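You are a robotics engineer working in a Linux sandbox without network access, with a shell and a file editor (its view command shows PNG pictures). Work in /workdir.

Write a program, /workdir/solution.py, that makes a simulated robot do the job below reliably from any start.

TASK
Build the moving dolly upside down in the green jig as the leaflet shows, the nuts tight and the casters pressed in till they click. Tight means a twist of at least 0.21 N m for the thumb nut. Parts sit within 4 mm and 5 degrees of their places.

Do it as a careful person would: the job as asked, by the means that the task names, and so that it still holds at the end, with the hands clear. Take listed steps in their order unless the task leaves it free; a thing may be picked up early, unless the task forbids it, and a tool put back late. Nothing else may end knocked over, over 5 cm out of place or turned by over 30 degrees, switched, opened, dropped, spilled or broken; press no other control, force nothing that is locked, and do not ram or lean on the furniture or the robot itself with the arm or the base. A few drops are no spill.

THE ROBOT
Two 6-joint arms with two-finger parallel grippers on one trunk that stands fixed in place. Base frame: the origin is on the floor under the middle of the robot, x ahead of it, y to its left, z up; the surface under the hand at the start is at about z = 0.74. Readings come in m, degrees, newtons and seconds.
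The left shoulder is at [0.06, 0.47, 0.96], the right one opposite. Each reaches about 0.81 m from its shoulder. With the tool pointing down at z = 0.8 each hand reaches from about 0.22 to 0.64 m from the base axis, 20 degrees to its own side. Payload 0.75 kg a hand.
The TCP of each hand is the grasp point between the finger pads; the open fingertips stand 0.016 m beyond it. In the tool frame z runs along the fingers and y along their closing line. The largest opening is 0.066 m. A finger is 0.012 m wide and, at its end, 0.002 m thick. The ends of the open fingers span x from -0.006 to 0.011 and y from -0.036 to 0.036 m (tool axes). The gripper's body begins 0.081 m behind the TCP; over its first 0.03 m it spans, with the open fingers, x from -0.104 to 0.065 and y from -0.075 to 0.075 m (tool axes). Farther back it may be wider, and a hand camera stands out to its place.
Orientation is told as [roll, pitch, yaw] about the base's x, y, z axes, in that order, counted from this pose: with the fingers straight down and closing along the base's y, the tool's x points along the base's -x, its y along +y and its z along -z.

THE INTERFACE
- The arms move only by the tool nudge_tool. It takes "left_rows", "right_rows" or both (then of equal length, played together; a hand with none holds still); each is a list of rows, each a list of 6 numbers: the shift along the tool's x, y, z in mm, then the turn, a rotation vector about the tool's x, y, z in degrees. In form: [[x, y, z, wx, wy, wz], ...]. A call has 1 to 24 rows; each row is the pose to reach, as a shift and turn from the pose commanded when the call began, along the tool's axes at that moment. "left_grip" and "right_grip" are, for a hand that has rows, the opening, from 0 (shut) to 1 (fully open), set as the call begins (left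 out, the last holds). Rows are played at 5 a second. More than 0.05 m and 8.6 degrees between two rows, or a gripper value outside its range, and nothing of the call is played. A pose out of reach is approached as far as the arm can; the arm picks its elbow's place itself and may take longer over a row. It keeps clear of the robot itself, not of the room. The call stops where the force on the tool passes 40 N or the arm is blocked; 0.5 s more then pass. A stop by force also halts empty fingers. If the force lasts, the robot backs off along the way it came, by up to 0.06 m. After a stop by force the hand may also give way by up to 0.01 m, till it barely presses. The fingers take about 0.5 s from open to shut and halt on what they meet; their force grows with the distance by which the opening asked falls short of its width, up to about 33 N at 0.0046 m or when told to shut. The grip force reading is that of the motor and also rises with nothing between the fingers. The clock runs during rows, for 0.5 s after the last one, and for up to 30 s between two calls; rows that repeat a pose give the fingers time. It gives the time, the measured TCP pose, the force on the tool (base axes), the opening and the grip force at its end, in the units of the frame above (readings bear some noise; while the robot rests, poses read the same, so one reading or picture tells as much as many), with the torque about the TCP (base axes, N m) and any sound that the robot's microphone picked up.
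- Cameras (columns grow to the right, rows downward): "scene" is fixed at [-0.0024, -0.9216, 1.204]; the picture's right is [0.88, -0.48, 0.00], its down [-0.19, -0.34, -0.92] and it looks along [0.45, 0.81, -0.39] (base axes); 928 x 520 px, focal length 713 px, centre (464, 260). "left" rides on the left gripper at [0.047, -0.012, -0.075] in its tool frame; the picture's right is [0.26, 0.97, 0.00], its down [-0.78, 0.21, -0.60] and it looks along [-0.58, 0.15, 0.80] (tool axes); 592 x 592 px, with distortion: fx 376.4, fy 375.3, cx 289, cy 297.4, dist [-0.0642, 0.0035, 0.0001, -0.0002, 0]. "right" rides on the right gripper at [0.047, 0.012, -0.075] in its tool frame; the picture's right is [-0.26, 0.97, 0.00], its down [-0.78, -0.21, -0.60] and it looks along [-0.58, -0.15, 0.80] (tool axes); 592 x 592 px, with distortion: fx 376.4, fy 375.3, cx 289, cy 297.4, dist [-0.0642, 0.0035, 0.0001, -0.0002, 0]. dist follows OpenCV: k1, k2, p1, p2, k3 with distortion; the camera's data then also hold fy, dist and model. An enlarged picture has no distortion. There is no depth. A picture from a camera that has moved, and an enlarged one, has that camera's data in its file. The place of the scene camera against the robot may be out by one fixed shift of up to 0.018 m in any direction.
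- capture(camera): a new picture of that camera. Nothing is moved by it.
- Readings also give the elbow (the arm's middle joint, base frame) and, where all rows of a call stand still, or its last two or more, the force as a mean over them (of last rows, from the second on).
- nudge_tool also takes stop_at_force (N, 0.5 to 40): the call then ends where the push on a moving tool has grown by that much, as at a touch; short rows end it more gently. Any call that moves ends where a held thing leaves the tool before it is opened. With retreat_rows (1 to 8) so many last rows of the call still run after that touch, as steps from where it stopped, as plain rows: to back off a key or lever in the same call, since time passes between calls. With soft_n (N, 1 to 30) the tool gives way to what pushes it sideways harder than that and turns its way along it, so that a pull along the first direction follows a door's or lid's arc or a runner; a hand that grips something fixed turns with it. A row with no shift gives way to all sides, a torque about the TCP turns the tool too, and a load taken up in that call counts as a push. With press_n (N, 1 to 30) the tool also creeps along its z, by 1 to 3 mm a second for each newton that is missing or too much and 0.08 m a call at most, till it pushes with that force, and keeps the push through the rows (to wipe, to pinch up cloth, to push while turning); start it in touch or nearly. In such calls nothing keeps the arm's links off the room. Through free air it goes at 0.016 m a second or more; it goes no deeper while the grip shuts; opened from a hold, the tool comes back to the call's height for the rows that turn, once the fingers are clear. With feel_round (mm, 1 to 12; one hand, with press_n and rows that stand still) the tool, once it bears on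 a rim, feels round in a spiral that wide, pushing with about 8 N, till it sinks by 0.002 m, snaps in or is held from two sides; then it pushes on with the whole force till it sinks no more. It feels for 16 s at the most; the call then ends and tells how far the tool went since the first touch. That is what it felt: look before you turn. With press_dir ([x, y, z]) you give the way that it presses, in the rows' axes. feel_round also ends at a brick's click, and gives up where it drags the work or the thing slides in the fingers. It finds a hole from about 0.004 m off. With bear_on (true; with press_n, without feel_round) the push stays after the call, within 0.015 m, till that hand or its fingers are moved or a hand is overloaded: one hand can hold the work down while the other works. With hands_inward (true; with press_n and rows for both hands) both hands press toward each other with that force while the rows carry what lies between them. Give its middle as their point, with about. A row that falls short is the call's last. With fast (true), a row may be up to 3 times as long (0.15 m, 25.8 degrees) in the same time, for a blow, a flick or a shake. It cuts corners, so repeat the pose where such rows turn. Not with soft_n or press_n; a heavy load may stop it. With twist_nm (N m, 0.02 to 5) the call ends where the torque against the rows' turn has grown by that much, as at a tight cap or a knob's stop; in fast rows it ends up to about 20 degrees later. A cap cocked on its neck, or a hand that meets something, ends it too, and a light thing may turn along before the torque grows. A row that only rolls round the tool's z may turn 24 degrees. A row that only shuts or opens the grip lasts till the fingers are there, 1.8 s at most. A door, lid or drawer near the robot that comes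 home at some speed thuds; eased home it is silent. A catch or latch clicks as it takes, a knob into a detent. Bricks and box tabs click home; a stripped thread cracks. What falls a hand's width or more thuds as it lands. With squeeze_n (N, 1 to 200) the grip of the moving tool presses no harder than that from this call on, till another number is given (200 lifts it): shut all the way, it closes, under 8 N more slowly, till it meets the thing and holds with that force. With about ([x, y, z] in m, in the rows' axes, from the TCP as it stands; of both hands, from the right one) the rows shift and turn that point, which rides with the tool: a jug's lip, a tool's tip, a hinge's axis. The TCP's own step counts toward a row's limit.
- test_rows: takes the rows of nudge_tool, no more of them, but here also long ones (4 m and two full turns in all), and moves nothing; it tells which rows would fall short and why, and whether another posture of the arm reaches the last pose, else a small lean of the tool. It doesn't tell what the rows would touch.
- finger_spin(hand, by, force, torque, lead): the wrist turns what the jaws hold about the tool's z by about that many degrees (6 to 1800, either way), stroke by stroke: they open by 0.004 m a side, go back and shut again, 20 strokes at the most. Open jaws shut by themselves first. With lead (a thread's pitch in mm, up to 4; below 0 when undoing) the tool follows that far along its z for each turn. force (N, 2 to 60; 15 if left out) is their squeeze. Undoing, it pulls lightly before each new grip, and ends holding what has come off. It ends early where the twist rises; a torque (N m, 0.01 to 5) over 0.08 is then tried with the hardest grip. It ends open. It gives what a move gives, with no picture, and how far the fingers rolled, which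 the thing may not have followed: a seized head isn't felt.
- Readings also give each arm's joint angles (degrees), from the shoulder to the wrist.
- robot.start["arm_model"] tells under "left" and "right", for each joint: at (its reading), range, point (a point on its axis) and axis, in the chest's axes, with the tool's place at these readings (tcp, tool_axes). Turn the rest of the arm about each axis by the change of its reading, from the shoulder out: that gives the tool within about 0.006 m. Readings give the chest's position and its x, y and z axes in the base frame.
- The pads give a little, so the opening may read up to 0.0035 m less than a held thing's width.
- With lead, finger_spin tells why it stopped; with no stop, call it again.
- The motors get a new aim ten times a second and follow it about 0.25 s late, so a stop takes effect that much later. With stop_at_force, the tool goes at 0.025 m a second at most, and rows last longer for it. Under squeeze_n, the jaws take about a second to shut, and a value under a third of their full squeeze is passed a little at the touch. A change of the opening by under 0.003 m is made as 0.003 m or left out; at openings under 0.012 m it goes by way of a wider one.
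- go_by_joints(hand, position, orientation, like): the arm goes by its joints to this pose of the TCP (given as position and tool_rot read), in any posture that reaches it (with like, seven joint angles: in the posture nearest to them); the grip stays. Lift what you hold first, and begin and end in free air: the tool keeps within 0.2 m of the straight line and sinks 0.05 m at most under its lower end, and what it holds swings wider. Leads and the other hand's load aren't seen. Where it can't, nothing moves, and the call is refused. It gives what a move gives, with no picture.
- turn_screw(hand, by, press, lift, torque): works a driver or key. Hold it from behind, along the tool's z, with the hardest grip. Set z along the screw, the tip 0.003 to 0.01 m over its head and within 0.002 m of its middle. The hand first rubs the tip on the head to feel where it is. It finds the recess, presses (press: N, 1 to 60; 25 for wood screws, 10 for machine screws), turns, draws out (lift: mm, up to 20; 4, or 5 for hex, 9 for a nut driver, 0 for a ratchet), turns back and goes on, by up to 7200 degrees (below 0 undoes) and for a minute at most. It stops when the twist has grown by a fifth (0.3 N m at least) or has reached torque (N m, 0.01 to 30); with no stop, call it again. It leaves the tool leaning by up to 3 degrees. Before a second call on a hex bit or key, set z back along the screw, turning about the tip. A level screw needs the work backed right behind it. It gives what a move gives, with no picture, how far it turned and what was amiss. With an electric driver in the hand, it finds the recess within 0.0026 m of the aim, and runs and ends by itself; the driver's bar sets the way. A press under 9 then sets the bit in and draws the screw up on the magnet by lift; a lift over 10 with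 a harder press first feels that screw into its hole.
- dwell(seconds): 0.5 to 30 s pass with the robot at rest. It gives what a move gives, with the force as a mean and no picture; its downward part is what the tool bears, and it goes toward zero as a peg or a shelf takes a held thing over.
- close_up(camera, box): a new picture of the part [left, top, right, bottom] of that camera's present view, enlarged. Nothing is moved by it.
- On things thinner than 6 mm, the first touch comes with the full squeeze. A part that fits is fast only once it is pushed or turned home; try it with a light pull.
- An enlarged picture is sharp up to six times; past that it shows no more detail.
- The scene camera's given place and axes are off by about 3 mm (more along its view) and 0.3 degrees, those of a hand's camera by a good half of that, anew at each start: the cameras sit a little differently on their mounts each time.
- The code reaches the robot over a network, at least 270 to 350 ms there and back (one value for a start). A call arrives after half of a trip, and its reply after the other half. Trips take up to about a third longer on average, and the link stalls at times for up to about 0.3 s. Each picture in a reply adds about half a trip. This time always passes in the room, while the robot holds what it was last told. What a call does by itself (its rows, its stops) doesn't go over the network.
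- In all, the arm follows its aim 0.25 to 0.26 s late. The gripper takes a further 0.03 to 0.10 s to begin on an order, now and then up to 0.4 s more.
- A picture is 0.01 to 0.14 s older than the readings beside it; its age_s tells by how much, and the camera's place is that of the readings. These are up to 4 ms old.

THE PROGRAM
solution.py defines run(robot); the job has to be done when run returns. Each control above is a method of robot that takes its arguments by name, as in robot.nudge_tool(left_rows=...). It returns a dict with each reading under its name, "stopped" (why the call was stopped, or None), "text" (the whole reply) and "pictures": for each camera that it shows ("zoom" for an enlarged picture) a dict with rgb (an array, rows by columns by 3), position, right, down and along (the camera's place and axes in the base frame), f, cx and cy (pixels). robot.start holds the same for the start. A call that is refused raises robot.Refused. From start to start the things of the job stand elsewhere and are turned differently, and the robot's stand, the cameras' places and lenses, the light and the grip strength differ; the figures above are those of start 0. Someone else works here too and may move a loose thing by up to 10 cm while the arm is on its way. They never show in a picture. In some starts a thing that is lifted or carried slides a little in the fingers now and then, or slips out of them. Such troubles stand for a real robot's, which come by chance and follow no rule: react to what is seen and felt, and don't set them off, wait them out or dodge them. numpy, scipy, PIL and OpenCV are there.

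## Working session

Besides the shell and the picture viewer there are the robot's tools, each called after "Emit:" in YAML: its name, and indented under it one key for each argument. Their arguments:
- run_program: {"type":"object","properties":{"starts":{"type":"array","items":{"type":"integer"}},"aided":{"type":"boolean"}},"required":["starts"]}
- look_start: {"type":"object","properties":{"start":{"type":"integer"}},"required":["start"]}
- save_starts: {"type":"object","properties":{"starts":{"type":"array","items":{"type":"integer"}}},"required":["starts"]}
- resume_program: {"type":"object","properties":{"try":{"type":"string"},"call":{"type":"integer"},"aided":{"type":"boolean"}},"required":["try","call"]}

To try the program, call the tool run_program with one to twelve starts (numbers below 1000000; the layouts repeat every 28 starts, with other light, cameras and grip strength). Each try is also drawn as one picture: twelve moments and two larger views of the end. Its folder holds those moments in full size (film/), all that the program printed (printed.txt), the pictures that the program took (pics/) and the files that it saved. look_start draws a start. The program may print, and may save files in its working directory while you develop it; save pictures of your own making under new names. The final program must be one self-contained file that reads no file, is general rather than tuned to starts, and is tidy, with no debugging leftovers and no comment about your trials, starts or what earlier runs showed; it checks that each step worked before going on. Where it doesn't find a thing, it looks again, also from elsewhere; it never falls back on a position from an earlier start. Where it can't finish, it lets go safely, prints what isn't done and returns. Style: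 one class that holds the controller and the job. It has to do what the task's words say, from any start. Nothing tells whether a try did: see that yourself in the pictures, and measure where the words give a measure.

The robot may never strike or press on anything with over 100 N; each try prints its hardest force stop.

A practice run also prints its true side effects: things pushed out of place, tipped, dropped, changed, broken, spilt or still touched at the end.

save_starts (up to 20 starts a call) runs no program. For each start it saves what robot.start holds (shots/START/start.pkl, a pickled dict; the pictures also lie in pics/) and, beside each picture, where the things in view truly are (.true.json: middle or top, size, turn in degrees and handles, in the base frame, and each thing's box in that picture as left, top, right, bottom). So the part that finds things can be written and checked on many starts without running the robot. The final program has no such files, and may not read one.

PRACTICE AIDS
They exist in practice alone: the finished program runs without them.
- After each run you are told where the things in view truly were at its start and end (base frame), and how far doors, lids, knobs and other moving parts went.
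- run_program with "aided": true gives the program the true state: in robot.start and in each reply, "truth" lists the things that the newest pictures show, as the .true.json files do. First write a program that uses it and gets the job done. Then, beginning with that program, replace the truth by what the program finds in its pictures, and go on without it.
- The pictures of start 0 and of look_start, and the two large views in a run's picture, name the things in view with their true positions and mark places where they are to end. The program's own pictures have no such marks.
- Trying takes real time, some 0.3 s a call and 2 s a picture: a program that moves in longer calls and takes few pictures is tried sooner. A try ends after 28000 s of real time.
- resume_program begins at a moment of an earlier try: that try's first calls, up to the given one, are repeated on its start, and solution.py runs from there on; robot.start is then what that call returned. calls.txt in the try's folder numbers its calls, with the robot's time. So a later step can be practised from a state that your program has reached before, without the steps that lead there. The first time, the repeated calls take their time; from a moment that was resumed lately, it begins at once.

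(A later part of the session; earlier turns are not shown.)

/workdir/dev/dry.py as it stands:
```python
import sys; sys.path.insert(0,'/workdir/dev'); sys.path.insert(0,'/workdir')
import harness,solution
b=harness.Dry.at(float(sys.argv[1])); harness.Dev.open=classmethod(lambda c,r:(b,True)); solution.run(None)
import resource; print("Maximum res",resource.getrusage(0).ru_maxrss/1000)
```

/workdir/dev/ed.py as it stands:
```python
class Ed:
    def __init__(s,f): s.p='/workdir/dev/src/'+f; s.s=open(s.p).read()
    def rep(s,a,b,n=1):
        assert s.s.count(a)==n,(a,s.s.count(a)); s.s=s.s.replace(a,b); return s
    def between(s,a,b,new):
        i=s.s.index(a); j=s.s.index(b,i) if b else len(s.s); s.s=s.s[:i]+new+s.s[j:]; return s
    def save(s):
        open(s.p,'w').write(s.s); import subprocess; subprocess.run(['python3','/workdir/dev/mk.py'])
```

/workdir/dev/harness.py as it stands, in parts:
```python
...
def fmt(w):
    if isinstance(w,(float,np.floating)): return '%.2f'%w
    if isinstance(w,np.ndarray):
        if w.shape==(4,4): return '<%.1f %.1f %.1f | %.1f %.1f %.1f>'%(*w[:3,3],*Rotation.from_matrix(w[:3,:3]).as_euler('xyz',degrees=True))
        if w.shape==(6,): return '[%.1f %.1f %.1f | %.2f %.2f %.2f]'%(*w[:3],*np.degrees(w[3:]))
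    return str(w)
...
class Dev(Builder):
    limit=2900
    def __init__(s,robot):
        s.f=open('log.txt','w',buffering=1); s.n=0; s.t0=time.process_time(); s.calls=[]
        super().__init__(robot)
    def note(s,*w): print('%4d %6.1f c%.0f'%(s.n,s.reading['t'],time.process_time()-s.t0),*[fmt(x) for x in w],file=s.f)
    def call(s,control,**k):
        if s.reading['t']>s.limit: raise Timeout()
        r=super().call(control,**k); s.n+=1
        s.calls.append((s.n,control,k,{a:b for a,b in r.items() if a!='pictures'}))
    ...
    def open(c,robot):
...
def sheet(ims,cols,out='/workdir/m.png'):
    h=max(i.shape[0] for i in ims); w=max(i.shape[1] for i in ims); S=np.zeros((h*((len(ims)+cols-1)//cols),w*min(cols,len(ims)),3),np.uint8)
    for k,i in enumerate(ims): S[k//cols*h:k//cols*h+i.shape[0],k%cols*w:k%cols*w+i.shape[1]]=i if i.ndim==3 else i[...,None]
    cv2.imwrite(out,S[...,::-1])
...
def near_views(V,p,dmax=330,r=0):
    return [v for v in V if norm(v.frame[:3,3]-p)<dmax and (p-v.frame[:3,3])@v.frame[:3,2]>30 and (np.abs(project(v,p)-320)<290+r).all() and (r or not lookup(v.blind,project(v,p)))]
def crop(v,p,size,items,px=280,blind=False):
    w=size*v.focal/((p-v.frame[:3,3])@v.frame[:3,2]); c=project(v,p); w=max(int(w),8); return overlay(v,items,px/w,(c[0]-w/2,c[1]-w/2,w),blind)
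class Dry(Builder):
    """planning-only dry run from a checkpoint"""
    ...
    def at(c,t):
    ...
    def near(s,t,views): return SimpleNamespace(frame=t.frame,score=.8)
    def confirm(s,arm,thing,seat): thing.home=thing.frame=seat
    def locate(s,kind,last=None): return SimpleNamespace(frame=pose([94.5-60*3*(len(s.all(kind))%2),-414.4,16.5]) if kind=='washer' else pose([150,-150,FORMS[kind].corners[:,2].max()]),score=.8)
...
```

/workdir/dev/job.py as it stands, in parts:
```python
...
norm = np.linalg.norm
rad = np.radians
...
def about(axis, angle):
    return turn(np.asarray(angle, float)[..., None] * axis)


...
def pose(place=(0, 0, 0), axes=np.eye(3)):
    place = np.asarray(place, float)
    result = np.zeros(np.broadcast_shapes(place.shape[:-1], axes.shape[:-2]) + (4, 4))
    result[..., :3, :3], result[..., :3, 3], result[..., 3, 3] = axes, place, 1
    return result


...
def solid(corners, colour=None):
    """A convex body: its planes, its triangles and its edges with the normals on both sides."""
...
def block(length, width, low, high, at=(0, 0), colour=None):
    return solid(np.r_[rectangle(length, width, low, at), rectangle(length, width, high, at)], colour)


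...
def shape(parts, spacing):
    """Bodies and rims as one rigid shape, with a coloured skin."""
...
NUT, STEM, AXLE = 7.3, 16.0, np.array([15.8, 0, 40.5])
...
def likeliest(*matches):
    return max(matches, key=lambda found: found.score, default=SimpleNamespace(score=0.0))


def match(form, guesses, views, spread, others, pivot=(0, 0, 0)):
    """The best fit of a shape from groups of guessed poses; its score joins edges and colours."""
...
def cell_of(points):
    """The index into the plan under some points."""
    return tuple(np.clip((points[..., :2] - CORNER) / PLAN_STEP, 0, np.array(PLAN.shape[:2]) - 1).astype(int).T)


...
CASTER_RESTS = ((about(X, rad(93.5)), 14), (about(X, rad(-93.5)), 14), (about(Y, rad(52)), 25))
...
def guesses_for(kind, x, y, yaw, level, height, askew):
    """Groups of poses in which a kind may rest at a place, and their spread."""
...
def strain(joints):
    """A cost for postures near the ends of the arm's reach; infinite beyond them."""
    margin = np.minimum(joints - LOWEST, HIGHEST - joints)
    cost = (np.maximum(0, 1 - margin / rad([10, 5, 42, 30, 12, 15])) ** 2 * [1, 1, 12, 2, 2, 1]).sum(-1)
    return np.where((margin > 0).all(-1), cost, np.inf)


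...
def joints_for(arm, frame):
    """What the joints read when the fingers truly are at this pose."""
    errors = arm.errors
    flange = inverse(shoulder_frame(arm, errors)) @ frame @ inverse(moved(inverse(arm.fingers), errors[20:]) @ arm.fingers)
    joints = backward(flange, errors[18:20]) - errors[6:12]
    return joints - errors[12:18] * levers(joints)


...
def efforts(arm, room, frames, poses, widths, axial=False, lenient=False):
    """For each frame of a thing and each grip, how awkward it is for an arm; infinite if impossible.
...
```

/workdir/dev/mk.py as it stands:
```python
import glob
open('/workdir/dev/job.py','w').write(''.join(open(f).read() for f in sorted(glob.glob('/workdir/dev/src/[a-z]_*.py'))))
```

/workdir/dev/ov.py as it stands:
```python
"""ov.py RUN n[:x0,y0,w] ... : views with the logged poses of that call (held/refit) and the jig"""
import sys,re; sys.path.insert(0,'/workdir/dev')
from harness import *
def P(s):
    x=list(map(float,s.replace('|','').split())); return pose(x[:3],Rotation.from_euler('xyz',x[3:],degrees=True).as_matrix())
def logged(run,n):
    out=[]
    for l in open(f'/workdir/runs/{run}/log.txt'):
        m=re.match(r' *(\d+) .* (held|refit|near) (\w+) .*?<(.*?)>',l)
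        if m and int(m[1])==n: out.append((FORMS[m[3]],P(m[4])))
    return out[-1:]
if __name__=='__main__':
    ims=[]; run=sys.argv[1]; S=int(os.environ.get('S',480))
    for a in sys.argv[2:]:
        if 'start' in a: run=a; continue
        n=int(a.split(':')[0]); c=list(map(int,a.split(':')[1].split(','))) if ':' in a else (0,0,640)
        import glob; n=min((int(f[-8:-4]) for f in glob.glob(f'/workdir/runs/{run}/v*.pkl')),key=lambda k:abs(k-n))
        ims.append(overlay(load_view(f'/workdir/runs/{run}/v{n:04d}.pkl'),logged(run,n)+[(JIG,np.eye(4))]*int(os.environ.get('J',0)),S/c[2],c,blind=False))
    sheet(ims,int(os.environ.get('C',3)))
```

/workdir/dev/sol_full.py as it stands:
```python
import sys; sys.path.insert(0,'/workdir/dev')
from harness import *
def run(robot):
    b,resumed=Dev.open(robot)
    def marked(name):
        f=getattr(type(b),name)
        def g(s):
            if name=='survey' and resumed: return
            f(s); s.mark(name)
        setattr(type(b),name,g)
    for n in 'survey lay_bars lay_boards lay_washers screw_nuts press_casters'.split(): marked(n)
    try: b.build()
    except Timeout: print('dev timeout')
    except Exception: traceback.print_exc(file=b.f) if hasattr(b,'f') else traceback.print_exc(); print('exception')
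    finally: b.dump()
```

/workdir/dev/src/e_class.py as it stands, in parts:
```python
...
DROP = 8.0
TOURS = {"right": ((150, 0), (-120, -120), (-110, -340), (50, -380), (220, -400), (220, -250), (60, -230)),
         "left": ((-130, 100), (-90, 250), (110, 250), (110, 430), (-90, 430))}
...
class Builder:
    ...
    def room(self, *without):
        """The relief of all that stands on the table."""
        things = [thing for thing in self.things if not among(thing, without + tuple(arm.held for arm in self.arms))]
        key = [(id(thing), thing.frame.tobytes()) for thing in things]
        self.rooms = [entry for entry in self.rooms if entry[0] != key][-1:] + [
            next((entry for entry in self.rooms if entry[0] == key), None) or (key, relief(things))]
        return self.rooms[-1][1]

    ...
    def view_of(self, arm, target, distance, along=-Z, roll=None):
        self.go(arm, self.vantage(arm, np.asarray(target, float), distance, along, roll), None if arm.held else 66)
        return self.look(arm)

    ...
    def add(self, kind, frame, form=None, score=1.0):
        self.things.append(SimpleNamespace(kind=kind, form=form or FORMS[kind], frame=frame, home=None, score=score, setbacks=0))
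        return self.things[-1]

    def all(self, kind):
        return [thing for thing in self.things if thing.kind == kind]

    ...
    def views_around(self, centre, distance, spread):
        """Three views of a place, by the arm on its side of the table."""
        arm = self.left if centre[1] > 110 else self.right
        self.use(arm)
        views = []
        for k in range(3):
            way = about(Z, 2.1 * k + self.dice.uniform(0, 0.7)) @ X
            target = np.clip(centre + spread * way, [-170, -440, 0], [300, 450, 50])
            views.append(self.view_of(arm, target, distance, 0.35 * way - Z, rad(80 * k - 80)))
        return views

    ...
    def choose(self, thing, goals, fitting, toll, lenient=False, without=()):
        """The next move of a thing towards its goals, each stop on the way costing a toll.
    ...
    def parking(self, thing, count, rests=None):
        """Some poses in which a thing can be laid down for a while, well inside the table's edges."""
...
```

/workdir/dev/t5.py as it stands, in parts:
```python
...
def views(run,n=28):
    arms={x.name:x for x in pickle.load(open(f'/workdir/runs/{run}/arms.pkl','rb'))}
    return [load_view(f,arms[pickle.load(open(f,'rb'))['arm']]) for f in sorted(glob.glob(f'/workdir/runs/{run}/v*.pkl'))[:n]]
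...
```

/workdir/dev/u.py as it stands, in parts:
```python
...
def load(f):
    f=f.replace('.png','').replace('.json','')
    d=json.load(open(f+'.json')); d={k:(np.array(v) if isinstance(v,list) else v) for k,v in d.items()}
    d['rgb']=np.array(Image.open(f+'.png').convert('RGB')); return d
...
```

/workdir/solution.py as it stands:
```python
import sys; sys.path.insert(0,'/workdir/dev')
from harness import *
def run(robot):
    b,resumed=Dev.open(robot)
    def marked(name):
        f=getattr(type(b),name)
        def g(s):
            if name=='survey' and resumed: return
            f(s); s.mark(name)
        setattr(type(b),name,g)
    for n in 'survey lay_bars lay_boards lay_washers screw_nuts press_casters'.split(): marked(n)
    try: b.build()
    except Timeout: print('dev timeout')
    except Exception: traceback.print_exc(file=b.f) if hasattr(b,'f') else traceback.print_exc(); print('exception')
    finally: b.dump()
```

```bash
cd /workdir; python3 dev/mk.py; cat dev/t5.py; cat dev/t8.py; ls ck | sort -n | head -40
```

```text
import sys; sys.path.insert(0,'dev')
from harness import *
import glob,re
from ov import P
def views(run,n=28):
    arms={x.name:x for x in pickle.load(open(f'/workdir/runs/{run}/arms.pkl','rb'))}
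    return [load_view(f,arms[pickle.load(open(f,'rb'))['arm']]) for f in sorted(glob.glob(f'/workdir/runs/{run}/v*.pkl'))[:n]]
def surveyed(run):
    out=[]
    for l in open(f'runs/{run}/log.txt'):
        m=re.match(r' *\d+ +[\d.]+ c\d+ (board|rack|rail|slat|holder|caster|nut|washer) <(.*?)> ([\d.]+)',l)
        if m: out.append(SimpleNamespace(kind=m[1],form=FORMS[m[1]],frame=P(m[2]),score=float(m[3])))
    return out
if __name__=='__main__':
  for run in sorted(glob.glob('runs/03[24]_*')):
    run=run[5:]
    if not os.path.exists(f'runs/{run}/arms.pkl'): continue
    V=views(run); T=surveyed(run); out=[]
    if run.endswith('24'):
        for t in T:
            if t.kind=='rack': t.frame=pose([4,-320,0])
            if t.kind=='slat': t.frame=pose([168,2,0],about(Z,np.pi/2))
    for kind in ('slat','rack','holder'):
        t=[t for t in T if t.kind==kind][0]; top=t.form.points[t.form.normals[:,2]>.9]; C=[]
        for v in best_views(V,t.form,t.frame,4):
            px=project(v,carry(t.frame,top*[.95,.7,1])); px=px[(np.abs(px-320)<318).all(1)&~lookup(v.blind,px)]
            C.append(np.median(np.log(lookup(v.rgb,px)+6.)-v.table,0))
        C=np.array(C); out.append('%s g %.2f..%.2f r-b %.2f..%.2f'%(kind,C[:,1].min(),C[:,1].max(),(C[:,0]-C[:,2]).min(),(C[:,0]-C[:,2]).max()))
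    print(run[9:].rjust(2),' | '.join(out))
import sys; sys.path.insert(0,'dev')
from t5 import *
import resource
class Off(Dry):
    near=Builder.near; refit=Builder.refit
    def note(s,*w): s.out.append(w)
for run in sys.argv[1:]:
    if os.path.exists(f'runs/{run}/arms.pkl'): V=views(run)
    else: V=[load_view(f) for f in sorted(glob.glob(f'runs/{run}/v*.pkl'))[:28]]
    b=Off.at(131.4); b.out=[]; b.things=[t for t in b.things if t.kind in('jig','neighbour','pedestal')]; t0=time.process_time()
    def mv(arm,view): view.backdrop=silhouette(view,[carry(t.frame,t.form.corners) for t in b.all('leaflet')],0)
    b.mount_view=mv; b.take_stock(V)
    print(run[9:],*['%s '%k[:4]+','.join('%.0f'%(100*t.score) for t in b.all(k)) for k in COUNTS],'cpu %.0f rss %d'%(time.process_time()-t0,resource.getrusage(0).ru_maxrss//1024))
    for w in b.out:
        if w[0]=='seek': print('     ',*map(fmt,w))
    for t in b.things: t.form=None if t.kind in FORMS else t.form
    pickle.dump((b.things,b.table,b.area),open(f'runs/{run}/stock.pkl','wb'))
131.4_0.36_-0.50.pkl
131.8_0.36_-0.50.pkl
132.1_0.35_-0.50.pkl
132.1_0.35_-0.51.pkl
133.8_0.36_-0.50.pkl
134.9_0.36_-0.50.pkl
135.0_0.36_-0.50.pkl
135.6_0.36_-0.50.pkl
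136.1_0.36_-0.50.pkl
136.3_0.36_-0.50.pkl
136.9_0.36_-0.51.pkl
137.0_0.36_-0.50.pkl
137.4_0.36_-0.50.pkl
137.9_0.36_-0.51.pkl
138.2_0.36_-0.51.pkl
138.3_0.36_-0.50.pkl
138.5_0.36_-0.50.pkl
144.5_0.25_-0.50.pkl
147.1_0.25_-0.50.pkl
147.2_0.25_-0.50.pkl
148.6_0.25_-0.50.pkl
176.6_0.25_-0.17.pkl
177.8_0.25_-0.18.pkl
178.9_0.25_-0.50.pkl
179.8_0.25_-0.18.pkl
184.5_0.25_-0.17.pkl
201.5_0.37_-0.50.pkl
220.5_0.25_-0.07.pkl
222.9_0.25_-0.09.pkl
253.9_0.38_-0.50.pkl
255.9_0.25_-0.07.pkl
259.6_0.37_-0.50.pkl
270.9_0.36_-0.51.pkl
284.1_0.37_-0.50.pkl
294.5_0.44_-0.50.pkl
299.8_0.25_-0.25.pkl
306.1_0.44_-0.50.pkl
344.2_0.25_-0.24.pkl
347.4_0.25_-0.24.pkl
348.4_0.25_-0.25.pkl
```

```bash
cd /workdir; cat > /tmp/a.py <<'E'
import sys; sys.path.insert(0,'dev')
from t5 import *
V=views('034_start24')
p=np.array([331,-371,15.])
N=near_views(V,p,700)
print([ (v.n, int(norm(v.frame[:3,3]-p))) for v in N])
things,table,area=pickle.load(open('runs/034_start24/stock.pkl','rb'))
print(area[cell_of(p)], table[cell_of(p)])
sheet([crop(v,p,160,[],260,True) for v in N[:8]],4)
E
python3 /tmp/a.py; sed -i 's/    def confirm(s,arm,thing,seat): thing.home=thing.frame=seat/    def confirm(s,arm,thing,seat): thing.frame=seat/' dev/harness.py; (time timeout 500 python3 dev/dry.py 131.4 | tail -30) 2>&1
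```

```text
[(22, 551), (24, 482), (32, 338)]
True True
/workdir/dev/job.py:1801: UserWarning: Gimbal lock detected. Setting third angle to zero since it is not possible to uniquely determine all angles.
  self.note("fetch", thing.kind, arm.name, grip, width, ends[0])
  985 c29 DONE nut
  985 c30 plans 5.30 5.30 False 0
  985 c30 fetch nut right <-3.5 0.0 13.2 | 180.0 20.0 180.0> 27.70 <-78.0 -100.0 68.6 | 0.0 0.0 0.0>
  1017 c30 sweep right <-0.0 0.0 12.5 | 180.0 0.0 180.0> [-152. -468.]
  1118 c30 DONE nut
  1146 c31 MARK screw_nuts
  1146 c35 plans inf 20.41 False 0
  1146 c35 fetch caster right <15.8 12.0 43.5 | 90.0 90.0 0.0> 50.00 <174.2 -159.9 16.5 | 93.5 0.0 -30.0>
  1171 c38 plans inf 15.41 False 0
  1171 c38 fetch caster right <2.1 17.8 9.6 | 172.7 -44.8 -84.8> 35.00 <-78.0 142.0 59.0 | 0.0 0.0 180.0>
  1212 c39 plans 2.69 2.69 False 0
  1212 c39 fetch caster left <1.3 0.0 33.1 | 180.0 20.0 180.0> 27.00 <78.0 142.0 51.0 | 0.0 0.0 -90.0>
  1257 c39 DONE caster
  1257 c43 plans inf 14.85 False 0
  1257 c43 fetch caster right <3.1 9.7 -17.0 | 0.0 50.0 -108.0> 9.20 <-120.5 -199.1 16.5 | 93.5 0.0 60.0>
  1289 c47 plans inf 9.74 False 0
  1289 c47 fetch caster right <2.1 17.8 9.6 | 172.7 -44.8 -84.8> 35.00 <42.1 -320.3 27.1 | 0.0 0.0 60.0>
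  1329 c47 plans 0.89 0.89 False 0
  1329 c47 fetch caster right <12.3 0.0 31.0 | 180.0 -20.0 180.0> 27.00 <-78.0 142.0 51.0 | 0.0 0.0 -90.0>
  1370 c48 DONE caster
  1370 c48 plans 0.22 0.22 False 0
  1370 c48 fetch caster right <4.2 0.0 33.3 | 180.0 10.0 180.0> 27.00 <78.0 -142.0 51.0 | 0.0 0.0 -90.0>
  1409 c48 DONE caster
  1409 c51 plans inf 7.89 False 0
  1409 c51 fetch caster right <2.0 17.0 8.5 | 171.6 -51.7 -83.4> 35.00 <42.1 -320.3 27.1 | 0.0 0.0 60.0>
  1448 c52 plans 0.22 0.22 False 0
  1448 c52 fetch caster right <4.2 0.0 33.3 | 180.0 10.0 180.0> 27.00 <-78.0 -142.0 51.0 | 0.0 0.0 -90.0>
  1489 c52 DONE caster
  1513 c53 MARK press_casters
Maximum res 201.336

real	0m53.468s
user	0m51.834s
sys	0m0.854s
```

View /workdir/m.png

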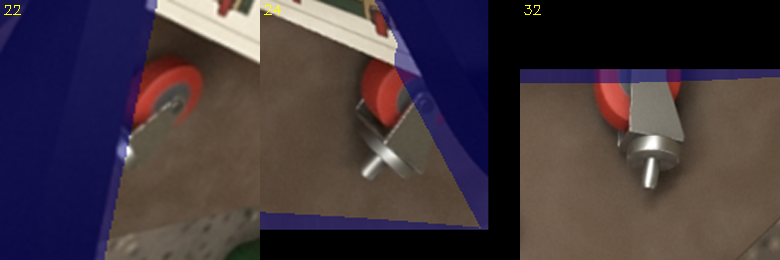

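```bash
cd /workdir/dev; cat > /tmp/e.py <<'E'
from ed import *
Ed('e_class.py').rep('(220, -400), (220, -250), (60, -230))','(200, -400), (350, -380), (220, -250), (60, -230))').rep('[-170, -440, 0], [300, 450, 50]','[-170, -440, 0], [380, 450, 50]').save()
E
PYTHONPATH=. python3 /tmp/e.py; cd ..; python3 dev/mk.py; cat > /tmp/a.py <<'E'
import sys; sys.path.insert(0,'dev')
from harness import *
b=Dry.at(131.4)
b.add("unknown", np.eye(4), shape([block(720, 1200, 0, 75, (70, 0)), solid([[x, y, z] for y in (-300, 300) for x, z in ((190, 0), (335, 290), (460, 290), (460, 0))])], 200))
for d in (320,280,230,180):
  for k in range(2):
    for x,y in TOURS['right']:
        v=b.view_of(b.right,[x,y,0],d)
        if x>300: print(d,fmt(v.frame), norm(v.frame[:3,3]-[x,y,0]))
try:
    for v in b.views_around(np.array([331,-371,15.]),180,15): print(fmt(v.frame))
except Trouble as t: print(t)
b.things=b.things[:-1]
c=b.all('caster')[0]
for yaw in range(0,360,45):
    R=about(Z,rad(yaw))@CASTER_RESTS[0][0]
    c.frame=pose(np.array([331,-371,14.])-R@AXLE,R)
    m=b.choose(c,pose([[78,142,51]],about(Z,-np.pi/2)),True,5) or b.choose(c,pose([[78,142,51]],about(Z,-np.pi/2)),True,5,True)
    print(yaw,m is not None)
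E
python3 /tmp/a.py
```

```text
320 <257.8 -426.4 310.5 | 179.8 3.7 -74.5> 327.22747687478187
320 <261.1 -448.2 299.8 | -179.4 8.2 -75.3> 320.00633924779686
280 <260.2 -377.9 271.0 | 175.0 -12.8 -48.2> 285.51434015527855
280 <272.1 -359.6 272.0 | 172.9 -12.3 -57.5> 283.65955067746324
230 <268.9 -410.1 213.2 | -178.1 -9.1 -46.3> 230.05367746810523
230 <279.3 -382.8 218.8 | 176.3 -10.6 -52.3> 230.0047226125384
180 <288.5 -419.0 211.5 | -179.8 4.5 -70.9> 223.73362066564164
180 <285.3 -372.7 235.0 | 175.4 -7.3 -68.8> 243.84908031649562
<189.1 -448.9 217.7 | 122.7 14.0 135.0>
<218.5 -383.8 241.6 | 169.7 -24.1 -5.4>
<220.3 -388.4 252.5 | 178.0 -19.3 -40.2>
  234 c6 plans inf inf False 0
  234 c8 plans inf inf True 0
0 False
  234 c10 plans inf inf False 0
  234 c12 plans inf inf True 0
45 False
  234 c14 plans inf inf False 0
  234 c16 plans inf inf True 0
90 False
  234 c18 plans inf inf False 0
  234 c20 plans inf inf True 0
135 False
  234 c23 plans inf inf False 0
  234 c25 plans inf inf True 0
180 False
  234 c27 plans inf inf False 0
  234 c28 plans inf inf True 0
225 False
  234 c31 plans inf inf False 0
  234 c33 plans inf inf True 0
270 False
  234 c34 plans inf inf False 0
  234 c36 plans inf inf True 0
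315 False
```

```bash
cd /workdir; cat > /tmp/a.py <<'E'
import sys; sys.path.insert(0,'dev')
from t5 import *
V=views('034_start24')
p=np.array([331,-371,15.])
N=near_views(V,p,700)
g,s=guesses_for('caster',331,-371,0,0,20,False)
best=likeliest(*[match(FORMS['caster'],guesses_for('caster',331+dx,-371+dy,0,0,20,False)[0],N,s,[],AXLE) for dx in(-15,0,15) for dy in (-15,0,15)])
print(fmt(best.frame),best.score)
sheet([crop(v,p,160,[(FORMS['caster'],best.frame)],260,True) for v in N[:8]],4)
b=Dry.at(131.4)
c=b.all('caster')[0]; G=GRIPS['caster']
print(b.right.shoulder+b.right.errors[:3])
frames=[best.frame]+[pose(np.array([331,-371,14.])-R@AXLE,R) for R in [about(Z,rad(yaw))@CASTER_RESTS[0][0] for yaw in range(0,360,45)]]
for f in frames:
    c.frame=f
    e=efforts(b.right,b.room(c),f[None],G.poses,G.widths,True,True)[0]
    J=joints_for(b.right,f@G.poses)
    print(fmt(f),e.min(),np.isfinite(e).sum(),np.isfinite(strain(J)).sum(), np.degrees(J[:,2].max()))
E
python3 /tmp/a.py
```

```text
<321.0 -384.2 16.3 | 91.9 1.9 130.2> 0.5649313323699959
[-375.7  -390.04  219.76]
<321.0 -384.2 16.3 | 91.9 1.9 130.2> 0.06741185206950225 5 5 73.80884259984455
<315.2 -330.6 16.5 | 93.5 0.0 0.0> 0.18933959905915274 4 4 62.82688261140714
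<291.2 -353.6 16.5 | 93.5 0.0 45.0> 0.0 14 14 81.2275038031142
<290.6 -386.8 16.5 | 93.5 0.0 90.0> 0.0 12 15 69.81754494201722
<313.6 -410.8 16.5 | 93.5 0.0 135.0> 0.026406228431684796 6 6 74.25218967847968
<346.8 -411.4 16.5 | 93.5 0.0 180.0> 1.5499390939254645 3 4 48.45797946848701
<370.8 -388.4 16.5 | 93.5 0.0 -135.0> 0.43798071396338234 3 4 60.10220284957891
<371.4 -355.2 16.5 | 93.5 0.0 -90.0> 0.22871709971634502 3 4 61.25024016905671
<348.4 -331.2 16.5 | 93.5 0.0 -45.0> 0.2621082327313037 2 2 62.798025078624335
```

View /workdir/m.png

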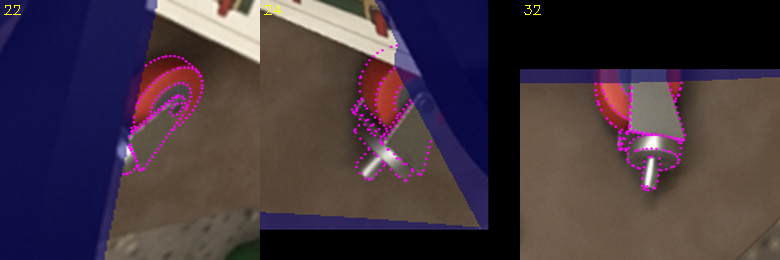

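```bash
cd /workdir; cat > /tmp/a.py <<'E'
import sys; sys.path.insert(0,'dev')
from t5 import *
b=Dry.at(131.4)
c=b.all('caster')[0]; G=GRIPS['caster']
c.frame=f=P('321.0 -384.2 16.3 | 91.9 1.9 130.2')
for len_ in (False,True):
    e=efforts(b.right,b.room(c),f[None],G.poses,G.widths,True,len_)[0]
    for k in np.flatnonzero(np.isfinite(e)): print(len_,k,e[k],G.purposes[k],G.widths[k],fmt(f@G.poses[k]),np.degrees(joints_for(b.right,f@G.poses[k])))
print(b.choose(c,pose([[78,142,51]],about(Z,-np.pi/2)),True,5))
print(b.choose(c,pose([[78,142,51]],about(Z,-np.pi/2)),True,5,True))
print([ (t.kind,fmt(t.frame)) for t in b.things if t.kind in('caster','rack','leaflet')])
E
python3 /tmp/a.py
```

```text
False 71 0.12183405126667157 turn 9.2 <306.0 -392.3 26.4 | -155.3 35.4 -124.3> [ -4.29  60.84  56.87  34.57  23.77 -78.21]
False 76 0.06340840775927366 turn 9.2 <306.5 -384.6 24.8 | -131.1 10.1 -126.4> [  7.96  62.8   57.16 -59.92  28.1    4.55]
False 77 0.525934321685398 turn 9.2 <307.9 -386.1 26.6 | -144.1 12.8 -129.4> [  5.11  64.12  47.99 -27.72  34.24 -23.43]
False 178 0.1947755346686822 turn 9.2 <303.3 -396.3 23.0 | 155.3 -35.4 55.7> [-4.71 60.64 58.12 36.35 22.97 99.61]
False 184 0.5554538190461026 turn 9.2 <304.2 -390.7 25.3 | 144.1 -12.8 50.6> [  4.7   63.03  50.59 -28.58  32.62 157.38]
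True 71 0.0690266757743695 turn 9.2 <306.0 -392.3 26.4 | -155.3 35.4 -124.3> [ -4.29  60.84  56.87  34.57  23.77 -78.21]
True 76 0.06340840775927366 turn 9.2 <306.5 -384.6 24.8 | -131.1 10.1 -126.4> [  7.96  62.8   57.16 -59.92  28.1    4.55]
True 77 0.4511347148095887 turn 9.2 <307.9 -386.1 26.6 | -144.1 12.8 -129.4> [  5.11  64.12  47.99 -27.72  34.24 -23.43]
True 178 0.12731079144547428 turn 9.2 <303.3 -396.3 23.0 | 155.3 -35.4 55.7> [-4.71 60.64 58.12 36.35 22.97 99.61]
True 184 0.3798367893361058 turn 9.2 <304.2 -390.7 25.3 | 144.1 -12.8 50.6> [  4.7   63.03  50.59 -28.58  32.62 157.38]
  0 c2 plans inf inf False 0
None
  0 c5 plans inf inf True 0
None
[('leaflet', '<242.9 47.6 0.0 | -0.1 0.4 -3.2>'), ('rack', '<4.6 -320.4 -0.0 | -0.3 -0.1 0.1>'), ('caster', '<321.0 -384.2 16.3 | 91.9 1.9 130.2>'), ('caster', '<126.3 -164.8 15.6 | 91.5 1.5 -15.1>'), ('caster', '<-168.6 -292.7 15.8 | 92.5 0.3 -14.5>'), ('caster', '<-32.5 -153.1 23.8 | 5.5 52.4 115.5>')]
```

```bash
cd /workdir; cat > /tmp/a.py <<'E'
import sys; sys.path.insert(0,'dev')
from t5 import *
b=Dry.at(131.4)
c=b.all('caster')[0]; G=GRIPS['caster']
print(b.choose(c,pose([[78,142,51]],about(Z,-np.pi/2)),True,5) is not None)
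c.frame=f=P('321.0 -384.2 16.3 | 91.9 1.9 130.2')
for g in ([78,142,51],[78,-142,51],[-78,-142,51]):
    m=b.choose(c,pose([g],about(Z,-np.pi/2)),True,5); print(g,m is not None)
st=b.parking(c,280); print(len(st))
k=[71,76,77,178,184]
e=efforts(b.right,b.room(c),st,G.poses[k],G.widths[k],True,False); print(np.isfinite(e).sum(0))
print([ (t.kind,fmt(t.frame)) for t in b.things])
E
python3 /tmp/a.py
```

```text
  0 c3 plans inf inf False 0
False
  0 c5 plans inf inf False 0
[78, 142, 51] False
  0 c7 plans inf inf False 0
[78, -142, 51] False
  0 c9 plans inf inf False 0
[-78, -142, 51] False
35
[0 0 0 0 0]
[('neighbour', '<0.0 0.0 0.0 | 0.0 0.0 0.0>'), ('jig', '<0.0 0.0 0.0 | 0.0 0.0 0.0>'), ('pedestal', '<-375.7 -390.0 219.8 | 0.0 0.0 0.0>'), ('leaflet', '<242.9 47.6 0.0 | -0.1 0.4 -3.2>'), ('board', '<19.8 292.2 -0.4 | 0.5 -0.1 1.0>'), ('board', '<10.0 209.1 -0.5 | -0.2 -0.1 -2.1>'), ('rack', '<4.6 -320.4 -0.0 | -0.3 -0.1 0.1>'), ('rail', '<-40.3 -228.5 -0.5 | -0.3 -0.0 0.0>'), ('rail', '<40.7 441.0 -0.8 | 0.2 0.0 42.4>'), ('slat', '<179.8 18.1 -0.4 | -0.4 -0.1 90.7>'), ('holder', '<3.9 -415.6 -0.2 | -0.2 -0.1 0.1>'), ('caster', '<321.0 -384.2 16.3 | 91.9 1.9 130.2>'), ('caster', '<126.3 -164.8 15.6 | 91.5 1.5 -15.1>'), ('caster', '<-168.6 -292.7 15.8 | 92.5 0.3 -14.5>'), ('caster', '<-32.5 -153.1 23.8 | 5.5 52.4 115.5>'), ('nut', '<-177.1 -182.0 7.4 | -0.0 -0.9 -13.1>'), ('nut', '<-164.5 -89.0 7.3 | 0.1 -0.2 -0.6>'), ('nut', '<270.8 -268.6 7.2 | 0.4 -0.4 13.2>'), ('nut', '<196.8 -282.6 7.1 | 0.1 -0.2 -14.2>'), ('washer', '<-25.7 -415.0 16.9 | 0.8 0.1 -0.0>'), ('washer', '<34.1 -415.4 16.4 | 0.3 0.0 -0.0>'), ('washer', '<94.2 -415.4 16.2 | -0.0 0.5 0.0>'), ('washer', '<-68.2 -416.5 13.2 | 6.6 18.5 1.0>')]
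```

```bash
cd /workdir; ls ck | sort -n | awk -F_ '$1>1150 && $1<1700' | tr '\n' ' '; cat > /tmp/a.py <<'E'
import sys; sys.path.insert(0,'dev')
from t5 import *
b=Dry.at(float(sys.argv[1]))
print([ (t.kind,fmt(t.frame)) for t in b.things if t.home is None])
c=b.all('caster')[0]; G=GRIPS['caster']
print(b.choose(c,pose([[78,142,51]],about(Z,-np.pi/2)),True,5) is not None)
c.frame=f=P('321.0 -384.2 16.3 | 91.9 1.9 130.2')
for g in ([78,142,51],[78,-142,51],[-78,-142,51]):
    m=b.choose(c,pose([g],about(Z,-np.pi/2)),True,5); print(g,m is not None)
st=b.parking(c,280); print(len(st))
k=[71,76,77,178,184]
e=efforts(b.right,b.room(c),st,G.poses[k],G.widths[k],True,False); print(np.isfinite(e).sum(0))
E
python3 /tmp/a.py 1400
```

```text
1225.3_0.25_-0.18.pkl 1253.1_0.25_-0.18.pkl 1283.3_0.25_0.02.pkl 1293.0_0.25_-0.17.pkl 1306.2_0.25_-0.24.pkl 1371.6_0.25_-0.17.pkl 1377.0_0.25_-0.18.pkl 1389.6_0.25_-0.18.pkl 1508.1_0.25_-0.23.pkl 1512.6_0.25_-0.24.pkl 1564.5_0.25_-0.18.pkl 1587.8_0.25_-0.24.pkl 1615.0_0.25_-0.24.pkl [('neighbour', '<0.0 0.0 0.0 | 0.0 0.0 0.0>'), ('pedestal', '<-380.8 -390.0 218.6 | 0.0 0.0 0.0>'), ('leaflet', '<227.5 32.7 0.3 | 0.1 0.3 -0.7>'), ('holder', '<4.4 -414.6 -0.2 | -0.0 -0.0 -0.0>'), ('caster', '<117.3 -361.0 15.7 | 92.3 0.3 -107.4>'), ('caster', '<319.0 -248.2 14.9 | 92.4 -0.8 28.6>'), ('caster', '<241.2 -397.9 14.7 | 92.6 -1.3 -2.9>'), ('caster', '<-148.2 -283.6 15.5 | 92.5 -0.8 -48.3>')]
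  0 c5 plans inf 19.75 False 0
True
  0 c9 plans inf 21.14 False 0
[78, 142, 51] True
  0 c14 plans inf 14.37 False 0
[78, -142, 51] True
  0 c18 plans inf 14.08 False 0
[-78, -142, 51] True
280
[ 5  4  5  7 10]
```

```bash
cd /workdir; python3 dev/mk.py; cp -r dev/src dev/src_035; cp dev/sol_full.py solution.py; sed -i 's/limit=2900/limit=3100/' dev/harness.py; rm -rf dev/__pycache__; df -h /workdir | tail -1
```

```text
/dev/vda        252G  8.2G   73G  11% /
```

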